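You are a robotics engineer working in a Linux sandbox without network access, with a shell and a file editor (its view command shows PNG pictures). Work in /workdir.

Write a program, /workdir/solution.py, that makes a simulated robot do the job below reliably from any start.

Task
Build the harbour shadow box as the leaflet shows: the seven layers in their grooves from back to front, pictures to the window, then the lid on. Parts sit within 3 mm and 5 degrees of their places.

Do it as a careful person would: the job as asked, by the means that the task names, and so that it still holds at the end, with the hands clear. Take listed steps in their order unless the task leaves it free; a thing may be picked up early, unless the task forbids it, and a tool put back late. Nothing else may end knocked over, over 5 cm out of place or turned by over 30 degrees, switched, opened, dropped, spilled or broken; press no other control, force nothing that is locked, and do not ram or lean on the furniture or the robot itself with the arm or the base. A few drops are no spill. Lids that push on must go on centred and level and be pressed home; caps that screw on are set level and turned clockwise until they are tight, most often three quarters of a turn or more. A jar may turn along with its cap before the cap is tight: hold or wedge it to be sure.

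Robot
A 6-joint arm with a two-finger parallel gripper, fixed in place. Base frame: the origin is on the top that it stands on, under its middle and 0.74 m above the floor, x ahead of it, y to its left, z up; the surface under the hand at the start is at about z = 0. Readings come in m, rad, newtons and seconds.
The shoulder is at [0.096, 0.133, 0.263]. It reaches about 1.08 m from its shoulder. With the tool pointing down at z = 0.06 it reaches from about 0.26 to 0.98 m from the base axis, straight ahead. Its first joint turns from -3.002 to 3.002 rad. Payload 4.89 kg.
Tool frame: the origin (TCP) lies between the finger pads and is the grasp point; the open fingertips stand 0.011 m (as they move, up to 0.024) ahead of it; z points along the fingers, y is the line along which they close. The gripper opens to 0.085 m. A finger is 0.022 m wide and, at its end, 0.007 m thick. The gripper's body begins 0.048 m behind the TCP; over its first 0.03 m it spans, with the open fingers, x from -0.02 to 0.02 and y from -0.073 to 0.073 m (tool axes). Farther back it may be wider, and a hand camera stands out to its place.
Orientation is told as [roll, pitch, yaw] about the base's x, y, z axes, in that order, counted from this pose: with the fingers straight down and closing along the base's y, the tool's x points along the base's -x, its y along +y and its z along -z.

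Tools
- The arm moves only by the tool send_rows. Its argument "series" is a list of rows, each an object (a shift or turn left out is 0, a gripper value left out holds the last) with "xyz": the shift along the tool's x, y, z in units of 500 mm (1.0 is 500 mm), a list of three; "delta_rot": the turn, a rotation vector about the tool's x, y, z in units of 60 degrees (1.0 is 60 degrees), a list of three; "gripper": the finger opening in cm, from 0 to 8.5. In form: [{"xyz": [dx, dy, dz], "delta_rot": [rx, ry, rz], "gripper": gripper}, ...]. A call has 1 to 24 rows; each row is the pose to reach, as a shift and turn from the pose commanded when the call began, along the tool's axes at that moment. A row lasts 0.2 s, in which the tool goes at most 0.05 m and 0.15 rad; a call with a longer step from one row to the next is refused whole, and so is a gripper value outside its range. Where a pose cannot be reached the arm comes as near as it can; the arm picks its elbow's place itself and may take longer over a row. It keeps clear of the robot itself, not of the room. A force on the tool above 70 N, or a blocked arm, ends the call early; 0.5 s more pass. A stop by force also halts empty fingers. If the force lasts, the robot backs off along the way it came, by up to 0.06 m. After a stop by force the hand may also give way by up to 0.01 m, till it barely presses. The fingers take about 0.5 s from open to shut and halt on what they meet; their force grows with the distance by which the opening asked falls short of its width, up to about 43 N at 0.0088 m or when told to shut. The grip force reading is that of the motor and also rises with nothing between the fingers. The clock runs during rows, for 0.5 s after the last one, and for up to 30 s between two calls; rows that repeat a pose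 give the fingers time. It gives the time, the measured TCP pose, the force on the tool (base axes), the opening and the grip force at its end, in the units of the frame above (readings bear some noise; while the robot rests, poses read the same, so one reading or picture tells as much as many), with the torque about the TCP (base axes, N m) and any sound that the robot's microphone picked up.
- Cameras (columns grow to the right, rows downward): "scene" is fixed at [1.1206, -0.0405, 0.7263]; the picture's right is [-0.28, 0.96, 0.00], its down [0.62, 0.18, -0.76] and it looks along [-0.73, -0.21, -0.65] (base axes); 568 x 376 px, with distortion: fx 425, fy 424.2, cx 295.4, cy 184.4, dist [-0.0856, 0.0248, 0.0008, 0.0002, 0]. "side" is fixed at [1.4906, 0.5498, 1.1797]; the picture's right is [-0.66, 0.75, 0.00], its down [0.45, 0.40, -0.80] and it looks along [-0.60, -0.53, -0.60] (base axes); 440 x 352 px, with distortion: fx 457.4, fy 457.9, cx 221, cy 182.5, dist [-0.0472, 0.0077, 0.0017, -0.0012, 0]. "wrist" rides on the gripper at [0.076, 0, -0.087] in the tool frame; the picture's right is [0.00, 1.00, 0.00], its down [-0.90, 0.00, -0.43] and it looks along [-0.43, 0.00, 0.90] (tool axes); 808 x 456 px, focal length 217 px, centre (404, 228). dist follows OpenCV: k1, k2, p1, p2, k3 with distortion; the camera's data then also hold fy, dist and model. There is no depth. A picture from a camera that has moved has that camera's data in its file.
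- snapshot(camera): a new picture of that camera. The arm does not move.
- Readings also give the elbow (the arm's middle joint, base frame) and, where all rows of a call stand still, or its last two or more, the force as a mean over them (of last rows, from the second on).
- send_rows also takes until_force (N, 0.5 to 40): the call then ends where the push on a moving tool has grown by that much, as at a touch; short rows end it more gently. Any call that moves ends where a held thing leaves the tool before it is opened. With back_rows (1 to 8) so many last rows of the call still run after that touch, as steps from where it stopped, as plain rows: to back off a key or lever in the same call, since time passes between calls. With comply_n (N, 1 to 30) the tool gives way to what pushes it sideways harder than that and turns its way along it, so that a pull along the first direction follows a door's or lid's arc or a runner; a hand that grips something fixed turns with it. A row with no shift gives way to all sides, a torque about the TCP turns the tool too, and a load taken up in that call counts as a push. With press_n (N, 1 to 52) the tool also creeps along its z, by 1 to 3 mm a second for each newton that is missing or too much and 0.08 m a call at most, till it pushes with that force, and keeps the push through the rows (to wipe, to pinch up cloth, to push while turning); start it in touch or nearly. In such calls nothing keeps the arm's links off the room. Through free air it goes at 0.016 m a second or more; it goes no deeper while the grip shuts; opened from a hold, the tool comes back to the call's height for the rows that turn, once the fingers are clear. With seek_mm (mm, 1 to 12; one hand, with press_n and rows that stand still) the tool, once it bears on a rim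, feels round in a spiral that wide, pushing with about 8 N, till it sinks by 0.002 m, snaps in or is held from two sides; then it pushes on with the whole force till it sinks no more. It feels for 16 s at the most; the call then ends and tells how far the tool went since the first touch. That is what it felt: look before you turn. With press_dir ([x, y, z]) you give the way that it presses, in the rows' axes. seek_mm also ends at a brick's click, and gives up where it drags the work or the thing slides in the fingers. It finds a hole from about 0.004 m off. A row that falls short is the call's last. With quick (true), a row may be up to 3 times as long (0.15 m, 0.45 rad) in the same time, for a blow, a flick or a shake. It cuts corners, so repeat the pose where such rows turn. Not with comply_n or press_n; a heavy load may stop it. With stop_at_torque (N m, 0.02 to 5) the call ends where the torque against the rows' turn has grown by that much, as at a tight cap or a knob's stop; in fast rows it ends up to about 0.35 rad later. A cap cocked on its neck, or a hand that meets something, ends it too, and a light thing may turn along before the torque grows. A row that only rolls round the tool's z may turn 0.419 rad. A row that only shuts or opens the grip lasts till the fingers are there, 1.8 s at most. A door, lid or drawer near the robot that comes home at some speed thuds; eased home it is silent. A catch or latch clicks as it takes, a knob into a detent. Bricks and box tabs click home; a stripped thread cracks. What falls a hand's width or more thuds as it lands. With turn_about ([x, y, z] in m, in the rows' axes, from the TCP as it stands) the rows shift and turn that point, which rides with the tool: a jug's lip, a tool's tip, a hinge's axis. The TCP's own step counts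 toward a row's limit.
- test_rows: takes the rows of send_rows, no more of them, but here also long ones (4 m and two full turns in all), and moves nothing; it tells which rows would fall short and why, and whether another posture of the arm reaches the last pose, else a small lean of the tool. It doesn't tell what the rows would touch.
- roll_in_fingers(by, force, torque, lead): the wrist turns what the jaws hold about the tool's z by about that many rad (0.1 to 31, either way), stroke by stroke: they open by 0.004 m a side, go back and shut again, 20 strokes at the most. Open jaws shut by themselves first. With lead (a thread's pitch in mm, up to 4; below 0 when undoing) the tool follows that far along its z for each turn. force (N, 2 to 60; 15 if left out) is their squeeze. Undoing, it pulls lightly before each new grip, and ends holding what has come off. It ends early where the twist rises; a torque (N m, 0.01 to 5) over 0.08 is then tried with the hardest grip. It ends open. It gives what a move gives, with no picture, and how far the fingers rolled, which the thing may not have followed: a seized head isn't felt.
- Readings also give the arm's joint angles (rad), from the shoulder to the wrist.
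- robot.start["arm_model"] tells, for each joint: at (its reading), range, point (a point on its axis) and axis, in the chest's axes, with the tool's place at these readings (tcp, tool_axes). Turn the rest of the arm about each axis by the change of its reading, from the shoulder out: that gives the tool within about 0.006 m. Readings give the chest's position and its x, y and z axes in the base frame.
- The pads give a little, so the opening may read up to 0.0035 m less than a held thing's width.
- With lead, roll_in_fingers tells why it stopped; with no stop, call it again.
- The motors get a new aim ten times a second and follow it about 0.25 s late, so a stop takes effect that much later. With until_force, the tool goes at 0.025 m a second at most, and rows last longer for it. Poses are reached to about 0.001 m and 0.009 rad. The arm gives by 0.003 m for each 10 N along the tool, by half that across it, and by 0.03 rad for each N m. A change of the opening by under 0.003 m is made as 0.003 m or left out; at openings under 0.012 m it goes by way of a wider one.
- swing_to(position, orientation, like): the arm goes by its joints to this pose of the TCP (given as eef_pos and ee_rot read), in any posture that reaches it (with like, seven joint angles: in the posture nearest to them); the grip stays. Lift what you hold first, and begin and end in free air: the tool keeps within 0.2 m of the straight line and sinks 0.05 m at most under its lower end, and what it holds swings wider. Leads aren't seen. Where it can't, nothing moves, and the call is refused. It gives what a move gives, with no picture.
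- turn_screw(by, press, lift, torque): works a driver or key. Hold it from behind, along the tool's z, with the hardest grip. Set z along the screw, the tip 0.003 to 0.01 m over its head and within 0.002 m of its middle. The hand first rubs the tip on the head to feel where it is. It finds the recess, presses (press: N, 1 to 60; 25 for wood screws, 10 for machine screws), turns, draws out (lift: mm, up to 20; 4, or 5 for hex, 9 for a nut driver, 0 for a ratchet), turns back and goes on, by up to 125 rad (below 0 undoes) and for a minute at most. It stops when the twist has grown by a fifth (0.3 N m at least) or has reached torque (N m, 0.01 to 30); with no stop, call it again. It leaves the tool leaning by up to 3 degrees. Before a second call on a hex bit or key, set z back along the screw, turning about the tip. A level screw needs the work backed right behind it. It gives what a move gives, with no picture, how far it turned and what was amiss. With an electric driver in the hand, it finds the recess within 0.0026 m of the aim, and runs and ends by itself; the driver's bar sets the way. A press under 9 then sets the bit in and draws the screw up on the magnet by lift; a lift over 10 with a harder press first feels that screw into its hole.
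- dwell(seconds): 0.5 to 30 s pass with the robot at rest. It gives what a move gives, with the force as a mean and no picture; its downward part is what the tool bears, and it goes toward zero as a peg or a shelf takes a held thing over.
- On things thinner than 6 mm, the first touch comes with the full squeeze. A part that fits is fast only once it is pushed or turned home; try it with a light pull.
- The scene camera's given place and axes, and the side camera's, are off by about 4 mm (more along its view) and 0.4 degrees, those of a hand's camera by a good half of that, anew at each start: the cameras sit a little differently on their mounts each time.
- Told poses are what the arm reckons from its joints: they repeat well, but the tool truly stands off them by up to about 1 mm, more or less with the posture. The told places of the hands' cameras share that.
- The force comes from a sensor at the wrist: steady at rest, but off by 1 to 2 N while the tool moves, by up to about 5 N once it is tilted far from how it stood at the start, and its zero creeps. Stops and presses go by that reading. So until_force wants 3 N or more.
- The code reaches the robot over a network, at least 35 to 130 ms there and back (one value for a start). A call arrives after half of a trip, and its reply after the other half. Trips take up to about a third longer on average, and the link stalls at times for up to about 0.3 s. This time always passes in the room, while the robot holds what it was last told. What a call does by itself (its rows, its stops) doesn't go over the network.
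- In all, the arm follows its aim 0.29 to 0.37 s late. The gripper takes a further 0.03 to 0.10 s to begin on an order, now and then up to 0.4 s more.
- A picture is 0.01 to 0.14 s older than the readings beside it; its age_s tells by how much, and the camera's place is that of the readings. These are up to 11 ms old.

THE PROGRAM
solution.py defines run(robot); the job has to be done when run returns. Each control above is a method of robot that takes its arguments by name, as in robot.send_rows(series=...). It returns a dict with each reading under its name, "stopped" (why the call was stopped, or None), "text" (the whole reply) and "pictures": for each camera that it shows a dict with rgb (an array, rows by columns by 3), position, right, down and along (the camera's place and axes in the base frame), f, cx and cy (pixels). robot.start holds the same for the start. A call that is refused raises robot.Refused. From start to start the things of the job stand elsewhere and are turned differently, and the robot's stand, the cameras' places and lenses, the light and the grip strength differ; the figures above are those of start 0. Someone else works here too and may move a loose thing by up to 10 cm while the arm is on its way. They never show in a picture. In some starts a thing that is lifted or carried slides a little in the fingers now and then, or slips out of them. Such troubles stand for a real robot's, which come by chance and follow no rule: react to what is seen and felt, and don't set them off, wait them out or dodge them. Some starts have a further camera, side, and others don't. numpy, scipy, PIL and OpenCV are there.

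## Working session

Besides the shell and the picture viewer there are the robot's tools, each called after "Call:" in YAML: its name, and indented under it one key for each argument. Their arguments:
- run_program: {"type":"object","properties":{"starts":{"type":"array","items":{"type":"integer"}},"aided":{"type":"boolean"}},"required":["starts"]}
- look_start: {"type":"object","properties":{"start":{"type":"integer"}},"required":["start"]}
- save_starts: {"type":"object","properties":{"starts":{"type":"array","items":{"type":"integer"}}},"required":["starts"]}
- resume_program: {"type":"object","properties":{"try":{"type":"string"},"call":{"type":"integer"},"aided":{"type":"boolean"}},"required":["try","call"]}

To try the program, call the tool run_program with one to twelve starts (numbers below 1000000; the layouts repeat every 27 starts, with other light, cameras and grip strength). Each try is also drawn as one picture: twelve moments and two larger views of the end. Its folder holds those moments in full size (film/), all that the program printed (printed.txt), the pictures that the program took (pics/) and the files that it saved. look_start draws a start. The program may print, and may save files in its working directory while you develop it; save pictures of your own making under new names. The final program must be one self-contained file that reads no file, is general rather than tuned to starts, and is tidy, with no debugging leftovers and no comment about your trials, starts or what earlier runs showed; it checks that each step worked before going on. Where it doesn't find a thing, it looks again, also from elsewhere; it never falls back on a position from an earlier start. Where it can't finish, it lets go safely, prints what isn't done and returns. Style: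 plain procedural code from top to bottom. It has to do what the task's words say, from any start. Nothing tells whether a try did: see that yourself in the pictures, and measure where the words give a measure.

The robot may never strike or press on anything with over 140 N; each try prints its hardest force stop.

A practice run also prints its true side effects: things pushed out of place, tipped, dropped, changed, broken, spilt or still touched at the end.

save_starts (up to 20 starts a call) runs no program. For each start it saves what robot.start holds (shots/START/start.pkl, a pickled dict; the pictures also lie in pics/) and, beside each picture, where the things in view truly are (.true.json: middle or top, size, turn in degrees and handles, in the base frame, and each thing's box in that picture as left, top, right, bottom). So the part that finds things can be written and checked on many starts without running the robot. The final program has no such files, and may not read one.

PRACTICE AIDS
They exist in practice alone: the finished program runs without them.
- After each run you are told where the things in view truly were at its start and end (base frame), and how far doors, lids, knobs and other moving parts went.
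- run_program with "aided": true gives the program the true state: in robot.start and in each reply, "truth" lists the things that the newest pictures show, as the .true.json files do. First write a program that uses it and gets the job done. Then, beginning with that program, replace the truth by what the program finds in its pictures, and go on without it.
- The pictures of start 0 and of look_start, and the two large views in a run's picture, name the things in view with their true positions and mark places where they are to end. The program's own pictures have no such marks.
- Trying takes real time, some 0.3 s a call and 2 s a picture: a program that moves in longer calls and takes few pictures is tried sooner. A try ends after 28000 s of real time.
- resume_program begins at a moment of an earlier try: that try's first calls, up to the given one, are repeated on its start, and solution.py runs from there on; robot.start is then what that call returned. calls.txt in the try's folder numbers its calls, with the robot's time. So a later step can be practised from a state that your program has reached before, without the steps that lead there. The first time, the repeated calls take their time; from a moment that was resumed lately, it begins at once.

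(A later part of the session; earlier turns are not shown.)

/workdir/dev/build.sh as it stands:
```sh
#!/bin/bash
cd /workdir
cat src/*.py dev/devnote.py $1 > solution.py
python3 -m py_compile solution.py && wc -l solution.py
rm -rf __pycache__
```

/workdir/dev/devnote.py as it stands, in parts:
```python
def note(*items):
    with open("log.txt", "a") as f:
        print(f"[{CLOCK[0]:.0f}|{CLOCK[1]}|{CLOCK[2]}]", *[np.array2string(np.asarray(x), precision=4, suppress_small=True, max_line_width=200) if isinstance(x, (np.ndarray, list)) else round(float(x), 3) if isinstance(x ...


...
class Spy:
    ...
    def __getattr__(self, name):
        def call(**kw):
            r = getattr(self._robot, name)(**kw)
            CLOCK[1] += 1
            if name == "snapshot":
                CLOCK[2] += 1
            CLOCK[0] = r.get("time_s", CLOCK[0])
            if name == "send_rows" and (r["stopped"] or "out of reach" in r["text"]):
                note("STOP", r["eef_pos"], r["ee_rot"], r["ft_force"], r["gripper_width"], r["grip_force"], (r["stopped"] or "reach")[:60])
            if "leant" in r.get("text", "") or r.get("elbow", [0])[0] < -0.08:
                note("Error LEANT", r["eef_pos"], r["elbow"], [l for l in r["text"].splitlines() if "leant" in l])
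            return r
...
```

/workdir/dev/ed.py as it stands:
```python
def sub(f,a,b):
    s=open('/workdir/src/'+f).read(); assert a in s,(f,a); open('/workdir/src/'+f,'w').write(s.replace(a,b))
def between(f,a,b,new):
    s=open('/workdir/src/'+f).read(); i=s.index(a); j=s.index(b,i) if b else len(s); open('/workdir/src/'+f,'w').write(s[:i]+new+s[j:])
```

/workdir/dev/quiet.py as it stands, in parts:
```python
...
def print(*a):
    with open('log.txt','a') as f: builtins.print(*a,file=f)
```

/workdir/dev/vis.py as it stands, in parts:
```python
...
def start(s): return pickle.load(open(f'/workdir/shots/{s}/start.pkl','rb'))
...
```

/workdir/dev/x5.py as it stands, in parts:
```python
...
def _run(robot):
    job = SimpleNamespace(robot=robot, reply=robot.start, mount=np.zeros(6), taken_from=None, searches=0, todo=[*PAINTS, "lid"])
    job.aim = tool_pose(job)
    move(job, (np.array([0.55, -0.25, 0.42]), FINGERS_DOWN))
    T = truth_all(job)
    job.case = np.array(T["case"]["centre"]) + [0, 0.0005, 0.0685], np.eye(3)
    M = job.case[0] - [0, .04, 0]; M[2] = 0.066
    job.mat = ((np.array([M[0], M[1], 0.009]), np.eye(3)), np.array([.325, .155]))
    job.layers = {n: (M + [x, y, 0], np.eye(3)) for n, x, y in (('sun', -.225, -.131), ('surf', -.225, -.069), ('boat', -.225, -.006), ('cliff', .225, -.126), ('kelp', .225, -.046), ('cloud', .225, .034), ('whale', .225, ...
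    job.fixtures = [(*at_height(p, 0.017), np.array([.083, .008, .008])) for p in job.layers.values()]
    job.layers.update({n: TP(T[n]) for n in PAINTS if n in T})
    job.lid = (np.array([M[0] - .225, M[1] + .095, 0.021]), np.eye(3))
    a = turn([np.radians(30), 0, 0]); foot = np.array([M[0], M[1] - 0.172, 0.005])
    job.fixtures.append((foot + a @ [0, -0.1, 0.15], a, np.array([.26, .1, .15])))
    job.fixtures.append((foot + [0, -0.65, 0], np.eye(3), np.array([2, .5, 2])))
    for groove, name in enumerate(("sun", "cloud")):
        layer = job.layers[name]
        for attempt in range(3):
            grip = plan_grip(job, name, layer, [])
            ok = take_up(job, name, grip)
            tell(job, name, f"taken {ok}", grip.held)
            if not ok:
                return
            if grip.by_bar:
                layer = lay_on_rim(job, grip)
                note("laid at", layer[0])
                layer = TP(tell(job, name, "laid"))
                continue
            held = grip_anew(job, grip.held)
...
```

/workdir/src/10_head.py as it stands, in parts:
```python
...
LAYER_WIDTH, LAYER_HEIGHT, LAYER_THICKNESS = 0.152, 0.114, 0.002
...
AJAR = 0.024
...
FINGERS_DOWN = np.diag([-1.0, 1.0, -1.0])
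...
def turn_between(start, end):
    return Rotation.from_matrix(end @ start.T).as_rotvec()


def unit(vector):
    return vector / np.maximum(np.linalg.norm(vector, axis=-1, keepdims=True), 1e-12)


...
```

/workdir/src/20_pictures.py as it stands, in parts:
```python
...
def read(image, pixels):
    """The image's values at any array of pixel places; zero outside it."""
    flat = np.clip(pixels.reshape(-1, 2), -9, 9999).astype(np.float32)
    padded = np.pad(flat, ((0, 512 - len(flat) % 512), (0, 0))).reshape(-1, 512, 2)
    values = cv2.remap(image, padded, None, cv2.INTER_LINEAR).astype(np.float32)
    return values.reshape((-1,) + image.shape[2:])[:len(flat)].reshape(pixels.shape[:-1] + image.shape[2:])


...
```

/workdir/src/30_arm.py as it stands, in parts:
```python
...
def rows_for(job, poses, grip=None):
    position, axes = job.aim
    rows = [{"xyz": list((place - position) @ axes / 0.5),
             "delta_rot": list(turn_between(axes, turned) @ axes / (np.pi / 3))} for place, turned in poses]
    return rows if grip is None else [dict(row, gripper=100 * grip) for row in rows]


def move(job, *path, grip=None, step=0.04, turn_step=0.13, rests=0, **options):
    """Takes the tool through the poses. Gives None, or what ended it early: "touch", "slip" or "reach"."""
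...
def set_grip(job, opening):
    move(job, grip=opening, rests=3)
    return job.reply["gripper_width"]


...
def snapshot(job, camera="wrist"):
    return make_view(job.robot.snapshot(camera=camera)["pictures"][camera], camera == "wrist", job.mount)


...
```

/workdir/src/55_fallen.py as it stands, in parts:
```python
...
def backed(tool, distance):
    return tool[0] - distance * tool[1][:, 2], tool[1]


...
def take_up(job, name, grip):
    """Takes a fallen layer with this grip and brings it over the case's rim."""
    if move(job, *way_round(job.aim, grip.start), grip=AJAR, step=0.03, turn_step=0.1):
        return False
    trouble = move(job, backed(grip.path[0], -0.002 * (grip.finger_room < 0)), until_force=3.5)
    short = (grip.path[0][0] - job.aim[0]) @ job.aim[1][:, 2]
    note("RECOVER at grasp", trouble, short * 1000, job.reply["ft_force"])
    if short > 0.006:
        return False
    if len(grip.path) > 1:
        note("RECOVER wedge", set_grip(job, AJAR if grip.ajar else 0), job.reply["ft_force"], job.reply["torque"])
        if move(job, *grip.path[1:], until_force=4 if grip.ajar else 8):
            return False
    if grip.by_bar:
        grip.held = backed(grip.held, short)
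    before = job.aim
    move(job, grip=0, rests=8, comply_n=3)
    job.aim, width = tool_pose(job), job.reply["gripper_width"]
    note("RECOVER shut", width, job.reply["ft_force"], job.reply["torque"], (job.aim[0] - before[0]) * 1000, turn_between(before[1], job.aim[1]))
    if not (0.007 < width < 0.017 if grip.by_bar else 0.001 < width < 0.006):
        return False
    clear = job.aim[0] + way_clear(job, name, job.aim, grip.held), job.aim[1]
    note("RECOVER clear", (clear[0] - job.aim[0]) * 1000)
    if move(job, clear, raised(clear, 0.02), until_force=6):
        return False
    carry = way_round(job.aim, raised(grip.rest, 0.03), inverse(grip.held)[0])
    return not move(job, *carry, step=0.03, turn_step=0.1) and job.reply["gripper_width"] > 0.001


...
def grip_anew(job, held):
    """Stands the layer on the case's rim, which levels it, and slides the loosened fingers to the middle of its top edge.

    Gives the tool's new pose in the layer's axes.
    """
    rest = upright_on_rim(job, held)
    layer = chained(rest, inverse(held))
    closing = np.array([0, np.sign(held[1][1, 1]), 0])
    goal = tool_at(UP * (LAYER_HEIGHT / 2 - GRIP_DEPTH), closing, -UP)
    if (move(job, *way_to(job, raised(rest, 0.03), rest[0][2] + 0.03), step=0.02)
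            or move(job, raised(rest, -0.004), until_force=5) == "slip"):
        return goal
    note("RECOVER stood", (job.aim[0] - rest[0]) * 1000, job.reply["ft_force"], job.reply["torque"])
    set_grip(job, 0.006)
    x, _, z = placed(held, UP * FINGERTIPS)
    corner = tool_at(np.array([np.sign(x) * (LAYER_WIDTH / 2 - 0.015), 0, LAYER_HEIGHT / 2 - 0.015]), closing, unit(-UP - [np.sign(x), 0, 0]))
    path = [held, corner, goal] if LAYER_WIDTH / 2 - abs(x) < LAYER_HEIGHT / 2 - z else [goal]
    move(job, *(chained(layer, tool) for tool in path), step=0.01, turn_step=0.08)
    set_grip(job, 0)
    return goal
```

```bash
cd /workdir; cat > dev/lg.sh <<'EOF'
#!/bin/bash
for n in "$@"; do for r in /workdir/runs/${n}_*; do echo == $(basename $r); python3 - $r/log.txt <<'PY'
import sys,re
for l in open(sys.argv[1]):
    if 'stopped in row 1: the force' in l: continue
    l=re.sub(r'(\.\d\d\d)\d+',r'\1',l.rstrip()); l=re.sub(r'\s+',' ',l); l=re.sub(r'(\d\.\d)\d\d(?=[ \]])',lambda m:m[0] if m[0][0]=='0' else m[1],l)
    print(l.replace('RECOVER ','').replace('stopped in ','')[:170])
PY
done; done
EOF
chmod +x dev/lg.sh; dev/lg.sh 025 026 027
```

```text
== 025_start1
[109|4|2] grip 178 0 1 2 0.0 [12.6 15.06 ] [0. 0. 0.043] [ 0. 0. -1.] [ 0.018 -0.258 -0.965] 0.07
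[119|6|2] at grasp None 0.0 [ 0.2 -1.2 0.4]
[122|7|2] shut 0.002 [-0.3 -1.8 0.9] [ 0.2 -0.02 -0.03] [-0.590 0.601 1.4 ] [-0.002 0.001 -0.004]
[122|7|2] clear [ 0. 0. 20.]
[131|11|4] TRUE taken True ([0.479, -0.253, 0.232], -125.0, 90, [0.174, 0.289])
[131|11|4] off [ 0.796 -0.027 -0.702]
[134|13|4] stood [0.3 0. 1.9] [0.1 0.1 1.5] [-0.01 0.01 0.01]
[139|18|6] TRUE anew ([0.479, -0.253, 0.204], -126.0, 90, [0.147, 0.261])
[139|18|6] off [2.3 0.335 0.309]
[141|21|8] TRUE hover ([0.481, -0.274, 0.222], -165.0, 90, [0.165, 0.279])
[141|21|8] off [ 2.5 -0.511 0.713 ]
[151|25|8] lowered None [ 0.476 -0.293 0.172] [3.8 0.8 1.6] [-0.01 -0.03 0. ]
[154|28|8] grip 252 0 bar [0.070 0.010] 1.1 [19.6 17.2] [ 0.070 -0.003 0.009] [ 0. -0.961 -0.275] [ 0. -0.454 -0.891] 1.571
[166|31|8] at grasp None 0.0 [ 0.6 -2.3 0.5]
[169|32|8] shut 0.01 [ 0.5 -2.8 0.5] [ 0.34 0.1 -0.04] [-0.2 -0.424 -0.398] [ 0.000 0.001 -0.000]
[169|32|8] clear [ 0. 24. 20.]
[187|38|10] TRUE taken True ([0.504, -0.22, 0.177], -33.0, 0, [0.176, 0.179])
[187|38|10] off [-0.131 0.393 0.628]
[189|39|10] laid touch [-0.185 0.299 -0.202] [ 0.7 -1.6 1.5] [ 0.27 0.15 -0.06]
[194|42|10] laid at [ 0.504 -0.220 0.147]
[194|44|12] TRUE laid ([0.504, -0.22, 0.148], -33.0, 0, [0.147, 0.149])
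[194|45|12] grip 1543 0 1 2 0.1 [ 9.0 21.0 ] [0. 0. 0.043] [ 0. 0. -1.] [-0.544 -0.838 0. ] -0.576
[210|48|12] at grasp None 0.0 [-1.5 -8.6 -5.7]
[213|49|12] shut 0.002 [-1.3 -8.7 -3.2] [-0.81 0.53 -0.48] [-0.290 0.609 0.2 ] [ 0.003 -0.002 -0.002 ]
[213|49|12] clear [0. 0. 6.]
[225|54|14] TRUE taken True ([0.48, -0.254, 0.233], 55.0, 90, [0.176, 0.291])
[225|54|14] off [-0.567 0.455 -0.8 ]
[228|56|14] stood [ 0.6 -1. 1.2] [-0.5 -0.3 1.3] [ 0.04 -0.06 0.02]
[232|61|16] TRUE anew ([0.479, -0.253, 0.205], 54.0, 90, [0.148, 0.262])
[232|61|16] off [-0.786 0.230 1.1]
[240|65|18] TRUE hover ([0.478, -0.274, 0.222], -165.0, 90, [0.164, 0.28])
[240|65|18] off [-0.915 0.302 0.595]
[250|69|18] lowered None [ 0.480 -0.280 0.166] [-0.5 -0.3 0.8] [ 0.03 -0.02 -0.01]
== 026_start3
[101|4|2] grip 211 2 4 2 1.7 [ 3.1 13.5] [-0.047 0. 0.044] [ 0.5 0. -0.866] [ 0.5 0.180 -0.847] -0.056
[114|7|2] at grasp None 0.0 [-1.5 1.1 -0.8]
[115|8|2] wedge 0.025 [-1.2 1. -0.5] [-0.09 -0.12 -0.08]
[122|10|2] shut 0.0 [-1. 1.1 -0.9] [-0.1 -0.12 -0.1 ] [-1.38 0.626 0.925] [-0.003 0.001 0.002]
[122|12|4] TRUE taken False ([0.256, -0.423, 0.066], -180.0, 93, [0.009, 0.123])
[122|12|4] off [ 2.5 1.6 -19.4]
== 027_start7
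[99|7|2] grip 11 4 4 1 3.6 [1.3 7.9] [0.066 0. 0.020] [-1. 0. 0.] [-0.642 0. -0.766 ] 1.571
[113|10|2] at grasp None 0.0 [-0.8 -1.8 0.2]
[115|11|2] wedge 0.011 [ 0.3 -2.7 2.2] [ 0.36 0.46 -0.23]
[123|13|2] shut 0.002 [ 0. -2.7 -0.7] [ 0.33 0.13 -0.27] [ 0.297 0.78 -0.663] [-0.005 -0.000 -0.002]
[123|13|2] clear [ 0. -32. 20.]
[143|19|4] TRUE taken True ([0.478, -0.258, 0.235], -125.0, 89, [0.177, 0.293])
[143|19|4] off [-4.5 -0.247 3.6 ]
[145|21|4] STOP [ 0.531 -0.182 0.231] [-0.494 -1.5 -1.7 ] [-4.5 -4.8 -1.5] 0.002 33.0 reach
[145|21|4] stood [-0.451 -1.2 7.38 ] [-4.5 -4.8 -1.5] [-0.16 0.06 0.1 ]
[154|26|6] TRUE anew ([0.477, -0.26, 0.204], -125.0, 90, [0.147, 0.261])
[154|26|6] off [-6.3 -0.304 0.123]
[156|29|8] TRUE hover ([0.475, -0.276, 0.221], -165.0, 90, [0.164, 0.278])
[156|29|8] off [-5.7 0.044 -0.183 ]
[165|33|8] lowered None [ 0.485 -0.293 0.172] [-0.1 0.5 -0.2] [-0.07 0. 0.01]
[168|51|8] Traceback (most recent call last):
 File "solution.py", line 1318, in run
 _run(Spy(robot))
 ~~~~^^^^^^^^^^^^
 File "solution.py", line 1394, in _run
 grip = plan_grip(job, name, layer, [])
 File "solution.py", line 1064, in plan_grip
 raise GiveUp(f"the {name} layer lies where the hand cannot get at it")
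<run_path>.GiveUp: the cloud layer lies where the hand cannot get at it
```

```bash
cd /workdir; python3 - <<'EOF'
s=open('/workdir/dev/devnote.py').read()
s=s.replace('''            if "leant" in r''','''            if name == "test_rows" and "fall short" in r["text"]:
                note("TEST", len(kw["series"]), r["text"].replace("\\n", " ")[:400])
            if "leant" in r''')
open('/workdir/dev/devnote.py','w').write(s)
s=open('/workdir/dev/x5.py').read()
s=s.replace('''        layer = job.layers[name]
''','''        layer = job.layers[name]
        if layer[0][2] > 0.078 and abs(layer[0][0] - job.case[0][0]) < 0.005:
            job.todo.remove(name)
            continue
''')
open('/workdir/dev/x5.py','w').write(s)
EOF
dev/build.sh dev/x5.py; tail -22 runs/027_start7/calls.txt | head -6
```

```text
1420 solution.py
96 156.8 s send_rows
97 158.3 s send_rows
98 160.4 s send_rows
99 164.6 s send_rows
100 166.1 s send_rows
101 167.5 s send_rows
```

Call:
resume_program:
  try: "027_start7"
  call: 101
  aided: true

```text
start 7: the program ran to its end; ended at 190 s after 162 calls; force stops 0; side effects: none; picture: runs/028_start7/film.png
truly, at the start (base frame, m): sun layer middle [0.255, -0.426, 0.066], turned -180.0 degrees; cloud layer middle [0.705, -0.261, 0.066], turned -180.0 degrees; cliff layer middle [0.705, -0.421, 0.066], turned -180.0 degrees; boat layer middle [0.255, -0.301, 0.066], turned -180.0 degrees; whale layer middle [0.705, -0.181, 0.066], turned 180.0 degrees; surf layer middle [0.255, -0.364, 0.066], turned -180.0 degrees; kelp layer middle [0.705, -0.341, 0.066], turned -180.0 degrees; shadow box lid middle [0.255, -0.2, 0.027], turned -180.0 degrees; shadow box case middle [0.48, -0.255, 0.078], turned -180.0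 degrees; shadow box project board middle [0.48, -0.295, 0.013], turned -180.0 degrees
truly, at the end (base frame, m): sun layer middle [0.524, -0.3, 0.148], turned -125.0 degrees; cloud layer middle [0.716, -0.27, 0.026], turned -179.0 degrees; cliff layer middle [0.705, -0.421, 0.066], turned 180.0 degrees; boat layer middle [0.255, -0.301, 0.066], turned 180.0 degrees; whale layer middle [0.705, -0.181, 0.066], turned 180.0 degrees; surf layer middle [0.255, -0.361, 0.066], turned 180.0 degrees; kelp layer middle [0.705, -0.342, 0.066], turned 180.0 degrees; shadow box lid middle [0.255, -0.2, 0.027], turned 180.0 degrees; shadow box case middle [0.48, -0.255, 0.078], turned 180.0 degrees; shadow box project board middle [0.48, -0.295, 0.013], turned 180.0 degrees; shadow box leaflet middle [0.486, -0.571, 0.133], turned 178.0 degrees
EXCEPTION
```

```bash
cd /workdir; cut -c1-430 runs/028_start7/log.txt | head -8; tail -3 runs/028_start7/log.txt | cut -c1-200
```

```text
[170|1|0] STOP [ 0.5003 -0.2842  0.3293] [0.    0.    2.388] [-0.7  0.6 -0.4] 0.012 0.0 reach
[170|4|2] TEST 18 would fall short: row 2, 3, 5, 6, 7, 8, 9, 10, 11, 12, 13, 14, 15, 16, 17, 18 (row 2: joint 6 at its end (1 is at the shoulder); short by 0.012 m and 0.017 rad; another posture of the arm reaches the last pose)
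[170|5|2] TEST 18 would fall short: row 5, 6, 7, 8, 9, 10, 11, 12, 13, 14, 15, 16, 17, 18 (row 5: joint 6 at its end (1 is at the shoulder); short by 0.008 m and 1.431 rad; another posture of the arm reaches the last pose)
[170|6|2] TEST 18 would fall short: row 2, 3, 5, 6, 7, 8, 9, 10, 11, 12, 13, 14, 15, 16, 17, 18 (row 2: joint 6 at its end (1 is at the shoulder); short by 0.014 m and 0.017 rad; another posture of the arm reaches the last pose)
[170|7|2] TEST 18 would fall short: row 14, 15, 16, 17, 18 (row 14: joint 6 at its end (1 is at the shoulder); short by 0.012 m and 2.985 rad; another posture of the arm reaches the last pose)
[170|8|2] TEST 18 would fall short: row 2, 3, 5, 6, 7, 8, 9, 10, 11, 12, 13, 14, 15, 16, 17, 18 (row 2: joint 6 at its end (1 is at the shoulder); short by 0.011 m and 0.0 rad; another posture of the arm reaches the last pose)
[170|9|2] TEST 18 would fall short: row 2, 3, 7, 8, 9, 11, 14, 15, 16, 17, 18 (row 2: joint 6 at its end (1 is at the shoulder); short by 0.014 m and 0.017 rad; another posture of the arm reaches the last pose)
[170|10|2] TEST 18 would fall short: row 5, 6, 7, 8, 9, 10, 11, 12, 13, 14, 15, 16, 17, 18 (row 5: joint 6 at its end (1 is at the shoulder); short by 0.008 m and 1.449 rad; another posture of the arm reaches the last pose)
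    raise GiveUp(f"the {name} layer lies where the hand cannot get at it")
<run_path>.GiveUp: the sun layer lies where the hand cannot get at it
```

```bash
cd /workdir; python3 - <<'EOF'
s=open('/workdir/dev/x5.py').read()
s=s.replace("if layer[0][2] > 0.078 and abs(layer[0][0] - job.case[0][0]) < 0.005:","if name == 'sun' and robot.start['time_s'] > 150:")
s=s.replace("    move(job, (np.array([0.55, -0.25, 0.42]), FINGERS_DOWN))\n","    move(job, (np.array([0.55, -0.25, 0.42]), FINGERS_DOWN if robot.start['time_s'] < 150 else job.aim[1]))\n")
open('/workdir/dev/x5.py','w').write(s)
EOF
dev/build.sh dev/x5.py
```

```text
1420 solution.py
```

Call:
resume_program:
  try: "027_start7"
  call: 101
  aided: true

```text
start 7: the program ran to its end; ended at 173 s after 19 calls; force stops 0; side effects: none; picture: runs/029_start7/film.png
truly, at the start (base frame, m): sun layer middle [0.255, -0.426, 0.066], turned -180.0 degrees; cloud layer middle [0.705, -0.261, 0.066], turned -180.0 degrees; cliff layer middle [0.705, -0.421, 0.066], turned -180.0 degrees; boat layer middle [0.255, -0.301, 0.066], turned -180.0 degrees; whale layer middle [0.705, -0.181, 0.066], turned 180.0 degrees; surf layer middle [0.255, -0.364, 0.066], turned -180.0 degrees; kelp layer middle [0.705, -0.341, 0.066], turned -180.0 degrees; shadow box lid middle [0.255, -0.2, 0.027], turned -180.0 degrees; shadow box case middle [0.48, -0.255, 0.078], turned -180.0 degrees; shadow box project board middle [0.48, -0.295, 0.013], turned -180.0 degrees
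truly, at the end (base frame, m): sun layer middle [0.524, -0.3, 0.148], turned -125.0 degrees; cloud layer middle [0.716, -0.27, 0.026], turned -179.0 degrees; cliff layer middle [0.705, -0.421, 0.066], turned 180.0 degrees; boat layer middle [0.255, -0.301, 0.066], turned 180.0 degrees; whale layer middle [0.705, -0.181, 0.066], turned 180.0 degrees; surf layer middle [0.255, -0.361, 0.066], turned 180.0 degrees; kelp layer middle [0.705, -0.342, 0.066], turned 180.0 degrees; shadow box lid middle [0.255, -0.2, 0.027], turned 180.0 degrees; shadow box case middle [0.48, -0.255, 0.078], turned 180.0 degrees; shadow box project board middle [0.48, -0.295, 0.013], turned 180.0 degrees
EXCEPTION
```

```bash
cd /workdir; cut -c1-230 runs/029_start7/log.txt | head -16
```

```text
[169|4|2] TEST 18 would fall short: row 5, 6, 7, 8, 9, 10, 11, 12, 13, 14 (row 5: joint 6 at its end (1 is at the shoulder); short by 0.012 m and 1.03 rad; another posture of the arm reaches the last pose)
[169|5|2] TEST 18 would fall short: row 5, 6, 7, 8, 9, 10, 11, 12, 13, 14 (row 5: joint 6 at its end (1 is at the shoulder); short by 0.005 m and 0.96 rad; another posture of the arm reaches the last pose)
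[169|6|2] TEST 18 would fall short: row 5, 6, 7, 8, 9, 10, 11, 12, 13, 14 (row 5: joint 6 at its end (1 is at the shoulder); short by 0.011 m and 1.03 rad; another posture of the arm reaches the last pose)
[169|7|2] TEST 18 would fall short: row 5, 6, 7, 8, 9, 10, 11, 12, 13, 14 (row 5: joint 6 at its end (1 is at the shoulder); short by 0.005 m and 0.96 rad; another posture of the arm reaches the last pose)
[169|8|2] TEST 18 would fall short: row 5, 6, 7, 8, 9, 10, 11, 12, 13, 14 (row 5: joint 6 at its end (1 is at the shoulder); short by 0.012 m and 1.03 rad; another posture of the arm reaches the last pose)
[169|9|2] TEST 18 would fall short: row 5, 6, 7, 8, 9, 10, 11, 12, 13, 14 (row 5: joint 6 at its end (1 is at the shoulder); short by 0.005 m and 0.96 rad; another posture of the arm reaches the last pose)
[169|10|2] TEST 18 would fall short: row 15, 16, 17, 18 (row 15: joint 6 at its end (1 is at the shoulder); short by 0.037 m and 1.606 rad; another posture of the arm reaches the last pose)
[169|11|2] TEST 18 would fall short: row 15, 16, 17, 18 (row 15: joint 6 at its end (1 is at the shoulder); short by 0.02 m and 1.536 rad; another posture of the arm reaches the last pose)
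[169|12|2] TEST 18 would fall short: row 5, 6, 7, 8, 9, 10, 11, 12, 13, 14, 15, 16, 17, 18 (row 5: joint 6 at its end (1 is at the shoulder); short by 0.013 m and 1.047 rad; another posture of the arm reaches the last pose)
[169|13|2] TEST 18 would fall short: row 7, 8, 9, 10, 11 (row 7: the arm is stretched; short by 0.033 m and 0.279 rad; no clear posture reaches the last pose from here; it does with the tool turned by [0.157, -0.105, -0.192] rad a
[169|14|2] TEST 18 would fall short: row 5, 6, 7, 8, 9, 10, 11, 12, 13, 14, 15, 16, 17, 18 (row 5: joint 6 at its end (1 is at the shoulder); short by 0.013 m and 1.03 rad; another posture of the arm reaches the last pose)
[169|15|2] TEST 18 would fall short: row 7, 8, 9, 10, 11, 12 (row 7: the arm is stretched; short by 0.034 m and 0.297 rad; no clear posture reaches the last pose from here; it does with the tool turned by [0.157, -0.105, -0.192] r
[169|16|2] TEST 18 would fall short: row 5, 6, 7, 8, 9, 10, 11, 12, 13, 14, 15, 16, 17, 18 (row 5: joint 6 at its end (1 is at the shoulder); short by 0.013 m and 1.082 rad; another posture of the arm reaches the last pose)
[169|17|2] TEST 18 would fall short: row 7, 8, 9, 11 (row 7: joint 3 at its end (1 is at the shoulder); short by 0.027 m and 0.209 rad; no clear posture reaches the last pose from here; it does with the tool turned by [0.157, -0.1
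[169|18|2] TEST 18 would fall short: row 5, 6, 7, 8, 9, 10, 11, 12, 13, 14, 15, 16, 17, 18 (row 5: joint 6 at its end (1 is at the shoulder); short by 0.013 m and 1.03 rad; another posture of the arm reaches the last pose)
[169|19|2] TEST 18 would fall short: row 7, 8, 9, 10, 11, 12 (row 7: joint 3 at its end (1 is at the shoulder); short by 0.035 m and 0.297 rad; no clear posture reaches the last pose from here; it does with the tool turned by [0.1
```

```bash
cd /workdir; python3 - <<'EOF'
exec(open('/workdir/dev/ed.py').read())
sub('30_arm.py','''    rows = [{"xyz": list((place - position) @ axes / 0.5),
             "delta_rot": list(turn_between(axes, turned) @ axes / (np.pi / 3))} for place, turned in poses]
''','''    rows, last = [], np.zeros(3)
    for place, turned in poses:
        short_way = turn_between(axes, turned) @ axes
        last = min(short_way, short_way - 2 * np.pi * unit(short_way), key=lambda way: np.linalg.norm(way - last))
        rows.append({"xyz": list((place - position) @ axes / 0.5), "delta_rot": list(last / (np.pi / 3))})
''')
s=open('/workdir/dev/devnote.py').read()
s=s.replace('''(r["stopped"] or "reach")[:60])''','''(r["stopped"] or "reach " + r["text"][r["text"].index("out of reach"):].replace("\\n", " ") + str(r["joint angles"]))[:60 if r["stopped"] else 300])''')
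open('/workdir/dev/devnote.py','w').write(s)
EOF
dev/build.sh dev/x5.py; ls runs/029_start7/film runs/027_start7/film; sed -n '82,101p' runs/029_start7/calls.txt | tr '\n' ';'; echo; sed -n '82,101p' runs/027_start7/calls.txt | tr '\n' ';'
```

```text
1423 solution.py
runs/027_start7/film:
00_97s.png
01_99s.png
02_107s.png
03_113s.png
04_121s.png
05_127s.png
06_143s.png
07_152s.png
08_154s.png
09_156s.png
10_165s.png
11_172s.png

runs/029_start7/film:
00_166s.png
01_166s.png
02_166s.png
03_169s.png
04_169s.png
05_169s.png
06_169s.png
07_169s.png
08_169s.png
09_173s.png
10_173s.png
11_173s.png
82 138.1 s send_rows;83 142.8 s send_rows;84 142.8 s snapshot;85 142.8 s snapshot;86 143.7 s send_rows;87 145.3 s send_rows;88 147.2 s send_rows;89 152.0 s send_rows;90 153.5 s send_rows;91 153.5 s snapshot;92 153.6 s snapshot;93 155.8 s send_rows;94 155.9 s snapshot;95 155.9 s snapshot;96 156.8 s send_rows;97 158.3 s send_rows;98 160.4 s send_rows;99 164.6 s send_rows;100 166.1 s send_rows;101 167.5 s send_rows;
82 138.1 s send_rows;83 142.8 s send_rows;84 142.8 s snapshot;85 142.8 s snapshot;86 143.7 s send_rows;87 145.3 s send_rows;88 147.2 s send_rows;89 152.0 s send_rows;90 153.5 s send_rows;91 153.5 s snapshot;92 153.6 s snapshot;93 155.8 s send_rows;94 155.9 s snapshot;95 155.9 s snapshot;96 156.8 s send_rows;97 158.3 s send_rows;98 160.4 s send_rows;99 164.6 s send_rows;100 166.1 s send_rows;101 167.5 s send_rows;
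```

```bash
cd /workdir; cat > dev/x6.py <<'EOF'


def _run(robot):
    for cam in ("scene", "wrist"):
        r = robot.snapshot(camera=cam)
        for t in r["truth"]:
            if "sun" in t["name"] or "cloud" in t["name"]:
                note(t["name"], t["centre"], t["yaw"], t["tilt"], t["foot_top_z"])
    note(robot.start["text"])
EOF
dev/build.sh dev/x6.py
```

```text
1365 solution.py
```

Call:
resume_program:
  try: "027_start7"
  call: 87
  aided: true

```text
start 7: the program ran to its end; ended at 140 s after 2 calls; force stops 0; side effects: none; picture: runs/030_start7/film.png
truly, at the start (base frame, m): sun layer middle [0.255, -0.426, 0.066], turned -180.0 degrees; cloud layer middle [0.705, -0.261, 0.066], turned -180.0 degrees; cliff layer middle [0.705, -0.421, 0.066], turned -180.0 degrees; boat layer middle [0.255, -0.301, 0.066], turned -180.0 degrees; whale layer middle [0.705, -0.181, 0.066], turned 180.0 degrees; surf layer middle [0.255, -0.364, 0.066], turned -180.0 degrees; kelp layer middle [0.705, -0.341, 0.066], turned -180.0 degrees; shadow box lid middle [0.255, -0.2, 0.027], turned -180.0 degrees; shadow box case middle [0.48, -0.255, 0.078], turned -180.0 degrees; shadow box project board middle [0.48, -0.295, 0.013], turned -180.0 degrees
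truly, at the end (base frame, m): sun layer middle [0.412, -0.397, 0.019], turned -160.0 degrees; cloud layer middle [0.716, -0.27, 0.026], turned -179.0 degrees; cliff layer middle [0.705, -0.421, 0.066], turned 180.0 degrees; boat layer middle [0.255, -0.301, 0.066], turned 180.0 degrees; whale layer middle [0.705, -0.181, 0.066], turned 180.0 degrees; surf layer middle [0.255, -0.361, 0.066], turned 180.0 degrees; kelp layer middle [0.705, -0.342, 0.066], turned 180.0 degrees; shadow box lid middle [0.255, -0.2, 0.027], turned 180.0 degrees; shadow box case middle [0.48, -0.255, 0.078], turned 180.0 degrees; shadow box project board middle [0.48, -0.295, 0.013], turned 180.0 degrees; shadow box leaflet middle [0.486, -0.571, 0.133], turned 178.0 degrees
```

```bash
cd /workdir; cut -c1-330 runs/030_start7/log.txt | head -26; python3 - <<'EOF'
import cv2,glob,numpy as np
a=[cv2.imread(sorted(glob.glob(f'/workdir/runs/030_start7/pics/*{c}.png'))[-1]) for c in ('scene','wrist')]
a=[cv2.resize(x,None,fx=320/x.shape[0],fy=320/x.shape[0],interpolation=cv2.INTER_AREA) for x in a]
cv2.imwrite('/workdir/v/a.png',np.hstack(a))
EOF
```

```text
[0|1|1] sun layer [ 0.412 -0.397  0.019] -160.0 174 [0.009 0.028]
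[0|1|1] cloud layer [ 0.716 -0.27   0.026] -179.0 0 [0.025 0.027]
[0|2|2] sun layer [ 0.412 -0.397  0.019] -160.0 174 [0.009 0.028]
[0|2|2] cloud layer [ 0.716 -0.27   0.026] -179.0 0 [0.025 0.027]
[0|2|2] time_s: 140.2
eef_pos: [0.2896, -0.2442, 0.3283]
ee_rot: [-0.002, -0.929, -0.814]
ft_force: [-1.9, 0.5, -0.8]
torque: [-0.16, -0.26, 0.12]
gripper_width: 0.0
grip_force: 31.8
joint angles: [-2.066, -1.442, 0.0, 2.709, 1.665, 0.707, -1.07]
elbow: [0.2671, 0.367, 0.318]
out of reach, approached as far as the arm can: row 1 (row 1: the arm would meet the robot's body; short by 0.034 m and 0.0 rad)
joints allow a turn about the tool's z of: [0.0, -1.92]
chest position: [-0.0002, -0.0, 0.2629]
chest axes: [[1.0, 0.0, 0.0], [0.0, 1.0, 0.0], [0.0, 0.0, 1.0]]
```

View /workdir/v/a.png

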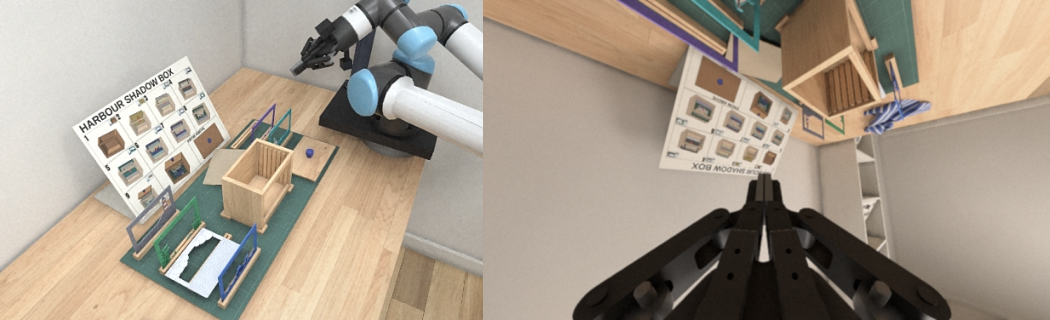

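```bash
cd /workdir; cat > /tmp/e.py <<'EOF'
exec(open('/workdir/dev/ed.py').read())
sub('55_fallen.py','''    if len(grip.path) > 1:
        note("RECOVER wedge", set_grip(job, AJAR if grip.ajar else 0), job.reply["ft_force"], job.reply["torque"])
        if move(job, *grip.path[1:], until_force=4 if grip.ajar else 8):
            return False
''','''    if move(job, *grip.path[1:], **({"until_force": 4} if grip.ajar else {"grip": 0, "step": 0.02})):
        return False
''')
sub('55_fallen.py','''np.sign(x) * (LAYER_WIDTH / 2 - 0.015), 0, LAYER_HEIGHT / 2 - 0.015]''','''np.sign(x) * (LAYER_WIDTH / 2 - 0.02), 0, LAYER_HEIGHT / 2 - 0.02]''')
sub('55_fallen.py','''path = [held, corner, goal] if''','''path = [backed(held, -0.008), corner, goal] if''')
EOF
python3 /tmp/e.py; dev/build.sh dev/x5.py
```

```text
1421 solution.py
```

Call:
resume_program:
  try: "015_start7"
  call: 66
  aided: true

```text
start 7: the program ran to its end; ended at 199 s after 45 calls; force stops 0; side effects: none; picture: runs/031_start7/film.png
truly, at the start (base frame, m): sun layer middle [0.255, -0.426, 0.066], turned -180.0 degrees; cloud layer middle [0.705, -0.261, 0.066], turned -180.0 degrees; cliff layer middle [0.705, -0.421, 0.066], turned -180.0 degrees; boat layer middle [0.255, -0.301, 0.066], turned -180.0 degrees; whale layer middle [0.705, -0.181, 0.066], turned 180.0 degrees; surf layer middle [0.255, -0.364, 0.066], turned -180.0 degrees; kelp layer middle [0.705, -0.341, 0.066], turned -180.0 degrees; shadow box lid middle [0.255, -0.2, 0.027], turned -180.0 degrees; shadow box case middle [0.48, -0.255, 0.078], turned -180.0 degrees; shadow box project board middle [0.48, -0.295, 0.013], turned -180.0 degrees
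truly, at the end (base frame, m): sun layer middle [0.48, -0.294, 0.082], turned 180.0 degrees; cloud layer middle [0.696, -0.264, 0.026], turned -16.0 degrees; cliff layer middle [0.705, -0.421, 0.066], turned 180.0 degrees; boat layer middle [0.255, -0.301, 0.066], turned 180.0 degrees; whale layer middle [0.705, -0.181, 0.066], turned 180.0 degrees; surf layer middle [0.255, -0.361, 0.066], turned 180.0 degrees; kelp layer middle [0.706, -0.34, 0.066], turned -180.0 degrees; shadow box lid middle [0.255, -0.2, 0.027], turned 180.0 degrees; shadow box case middle [0.48, -0.255, 0.078], turned 180.0 degrees; shadow box project board middle [0.48, -0.295, 0.013], turned 180.0 degrees; shadow box leaflet middle [0.486, -0.571, 0.133], turned 178.0 degrees
```

Call:
resume_program:
  try: "015_start8"
  call: 66
  aided: true

```text
start 8: the program ran to its end; ended at 246 s after 76 calls; force stops 0; side effects: none; picture: runs/032_start8/film.png
truly, at the start (base frame, m): sun layer middle [0.255, -0.426, 0.066], turned -180.0 degrees; cloud layer middle [0.705, -0.261, 0.066], turned -180.0 degrees; cliff layer middle [0.705, -0.421, 0.066], turned -180.0 degrees; boat layer middle [0.255, -0.301, 0.066], turned -180.0 degrees; whale layer middle [0.705, -0.181, 0.066], turned 180.0 degrees; surf layer middle [0.255, -0.364, 0.066], turned -180.0 degrees; kelp layer middle [0.705, -0.341, 0.066], turned -180.0 degrees; shadow box lid middle [0.255, -0.2, 0.027], turned -180.0 degrees; shadow box case middle [0.48, -0.255, 0.078], turned -180.0 degrees; shadow box project board middle [0.48, -0.295, 0.013], turned -180.0 degrees; shadow box leaflet middle [0.528, -0.565, 0.133], turned -179.0 degrees
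truly, at the end (base frame, m): sun layer middle [0.481, -0.294, 0.082], turned 180.0 degrees; cloud layer middle [0.48, -0.281, 0.082], turned 180.0 degrees; cliff layer middle [0.705, -0.421, 0.066], turned -180.0 degrees; boat layer middle [0.255, -0.301, 0.066], turned -180.0 degrees; whale layer middle [0.705, -0.178, 0.066], turned -180.0 degrees; surf layer middle [0.255, -0.361, 0.066], turned -180.0 degrees; kelp layer middle [0.705, -0.341, 0.066], turned -180.0 degrees; shadow box lid middle [0.255, -0.2, 0.027], turned -180.0 degrees; shadow box case middle [0.48, -0.255, 0.078], turned -180.0 degrees; shadow box project board middle [0.48, -0.295, 0.013], turned -180.0 degrees; shadow box leaflet middle [0.528, -0.565, 0.133], turned -179.0 degrees
```

```bash
cd /workdir; sed -i 's/\[:170\]/[:330 if "reach" in l else 170]/' dev/lg.sh; dev/lg.sh 031 032 | grep -v "hover\|at grasp None"
```

```text
== 031_start7
[99|4|2] TEST 18 would fall short: row 6, 7, 8, 9, 10, 11, 12 (row 6: joint 6 at its end (1 is at the shoulder); short by 0.041 m and 0.209 rad; no clear posture reaches the last pose from here; it does with the tool turned by [0.157, -0.105, -0.192] rad about the base axes)
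[99|5|2] TEST 18 would fall short: row 7, 8, 9, 10 (row 7: the arm would meet the robot's body; short by 0.009 m and 0.052 rad; another posture of the arm reaches the last pose)
[99|6|2] TEST 18 would fall short: row 6, 7, 8, 9, 10, 11, 12 (row 6: joint 6 at its end (1 is at the shoulder); short by 0.044 m and 0.209 rad; no clear posture reaches the last pose from here; it does with the tool turned by [0.157, -0.105, -0.192] rad about the base axes)
[99|7|2] grip 11 4 4 1 3.6 [1.3 7.9] [0.066 0. 0.020] [-1. 0. 0.] [-0.642 0. -0.766 ] 1.571
[118|12|2] shut 0.002 [-0.3 -1.9 -0.8] [ 0.27 0.12 -0.2 ] [-0.041 0.546 -0.634] [-0. -0.002 -0.003 ]
[118|12|2] clear [ -8. -32. 20.]
[138|18|4] TRUE taken True ([0.48, -0.254, 0.23], -126.0, 89, [0.171, 0.29])
[138|18|4] off [-0.210 -0.395 0.097]
[140|20|4] STOP [ 0.531 -0.181 0.253] [-0.4 -1.5 -1.7] [-4. -4.8 -1.8] 0.002 32.6 reach out of reach, approached as far as the arm can: row 1 (row 1: joint 6 at its end (1 is at the shoulder); short by 0.034 m and 0.052 rad) joints allow a turn about the tool's z of: [0.0, -6.1] chest position: [-0.000, -0.0, 0.262] chest axes: 
[140|20|4] stood [-0.751 0.292 29.58 ] [-4. -4.8 -1.8] [-0.2 0.09 0.04]
[149|25|6] TRUE anew ([0.481, -0.254, 0.204], -125.0, 90, [0.147, 0.261])
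[149|25|6] off [1.1 0.358 0.200]
[151|28|8] off [ 0.911 -0.383 -0.301]
[160|32|8] lowered None [ 0.479 -0.293 0.172] [0. 0.5 0. ] [-0.08 0. 0.02]
[163|35|8] grip 16 0 bar [0.070 0.010] 1.3 [ 3.8 13.7] [0.070 0.000 0.014] [ 0. -0.990 0.139] [ 0.002 -0.139 -0.990] 1.588
[185|40|8] shut 0.01 [0.3 0.7 0.3] [-0.1 0.03 0. ] [ 0.012 0.424 -0.016] [-0.000 0.002 0.003]
[185|40|8] clear [ 0. 0. 20.]
[199|43|8] STOP [ 0.529 -0.199 0.279] [ 0.002 -0.001 -1.9] [ 0.2 0. -0.3] 0.0 31.3 row 24: the held thing left the tool; the command
[199|45|10] TRUE taken False ([0.696, -0.264, 0.026], -16.0, 0, [0.025, 0.027])
[199|45|10] off [-107.3 -229.0 49.3]
== 032_start8
[100|4|2] TEST 18 would fall short: row 7, 8, 9, 10, 11 (row 7: the arm would meet the robot's body; short by 0.049 m and 0.244 rad; another posture of the arm reaches the last pose)
[100|5|2] TEST 18 would fall short: row 6, 7, 8, 9, 10, 11, 12 (row 6: joint 6 at its end (1 is at the shoulder); short by 0.041 m and 0.209 rad; no clear posture reaches the last pose from here; it does with the tool turned by [0.157, -0.105, -0.192] rad about the base axes)
[100|6|2] TEST 18 would fall short: row 8, 9, 10 (row 8: the arm would meet the robot's body; short by 0.176 m and 0.0 rad; another posture of the arm reaches the last pose)
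[100|7|2] TEST 18 would fall short: row 6, 7, 8, 9, 10, 11, 12 (row 6: joint 6 at its end (1 is at the shoulder); short by 0.044 m and 0.209 rad; no clear posture reaches the last pose from here; it does with the tool turned by [0.157, -0.105, -0.192] rad about the base axes)
[100|8|2] grip 11 4 4 1 3.6 [1.3 7.9] [0.066 0. 0.020] [-1. 0. 0.] [-0.642 0. -0.766 ] 1.571
[119|13|2] shut 0.002 [-0.6 0.7 0.2] [-0.11 -0.11 0.06] [ 0.058 -0.014 0.065] [-0.001 -0.000 0.000]
[119|13|2] clear [ 0. -24. 6.]
[138|19|4] TRUE taken True ([0.48, -0.256, 0.225], -126.0, 89, [0.161, 0.289])
[138|19|4] off [-2.0 -0.032 -5.8]
[141|21|4] STOP [ 0.531 -0.182 0.232] [-0.552 -1.5 -1.6] [0.5 1. 6.5] 0.002 23.6 reach out of reach, approached as far as the arm can: row 1 (row 1: joint 6 at its end (1 is at the shoulder); short by 0.011 m and 0.052 rad) joints allow a turn about the tool's z of: [0.0, -6.1] chest position: [0.000, -0.000, 0.262] chest axes: 
[141|21|4] stood [-0.451 -0.907 8.28 ] [0.5 1. 6.5] [ 0.04 -0.18 0.09]
[149|26|6] TRUE anew ([0.479, -0.257, 0.204], -125.0, 90, [0.147, 0.261])
[149|26|6] off [-2.9 -0.075 2.1]
[152|29|8] off [-3.0 0.984 2.2]
[160|33|8] lowered None [ 0.482 -0.293 0.172] [-0.6 -2.3 1.6] [-0.3 -0.13 -0.01]
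[163|36|8] grip 14 0 bar [0.070 0.010] 1.1 [11. 17.1] [0.070 0.003 0.011] [0. 0.961 0.275] [-0. 0.275 -0.961] -1.571
[178|40|8] shut 0.01 [-0.5 0.4 -0.1] [-0.06 -0.07 -0.01] [ 0.4 -0.022 0.197] [ 0.001 0.001 -0.001]
[178|40|8] clear [ 0. -24. 20.]
[188|44|10] TRUE taken True ([0.503, -0.221, 0.176], 147.0, 180, [0.175, 0.178])
[188|44|10] off [-0.776 0.499 -0.724]
[190|45|10] laid touch [-0.823 -0.165 6.0] [-0.2 0.4 1.1] [-0.1 -0.06 -0.02]
[194|48|10] laid at [ 0.505 -0.220 0.147]
[194|50|12] TRUE laid ([0.504, -0.221, 0.148], 147.0, 180, [0.147, 0.149])
[194|51|12] grip 1497 3 1 2 0.157 [ 8.2 17.5] [-0.003 0. 0.043] [-0.258 0. -0.965] [-0.743 -0.669 -0. ] -0.838
[212|55|12] shut 0.002 [0.2 0.9 3.5] [ 0.19 -0.47 0.11] [0.024 1.0 0. ] [ 0.001 -0.001 0.003]
[212|55|12] clear [0. 0. 6.]
[225|60|14] TRUE taken True ([0.479, -0.255, 0.232], -126.0, 90, [0.175, 0.29])
[225|60|14] off [-0.391 0.377 -2.0]
[228|62|14] stood [-0.505 -0.405 2.0] [-0.4 0.9 1.1] [-0.08 -0.12 0.04]
[232|67|16] TRUE anew ([0.479, -0.255, 0.204], -125.0, 90, [0.147, 0.262])
[232|67|16] off [-1.6 0.558 -0.591]
[234|70|18] off [-1.5 0.072 0.007]
[243|74|18] lowered None [ 0.481 -0.280 0.167 ] [-0.5 -2.1 1.2] [-0.19 -0.12 -0.05]
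```

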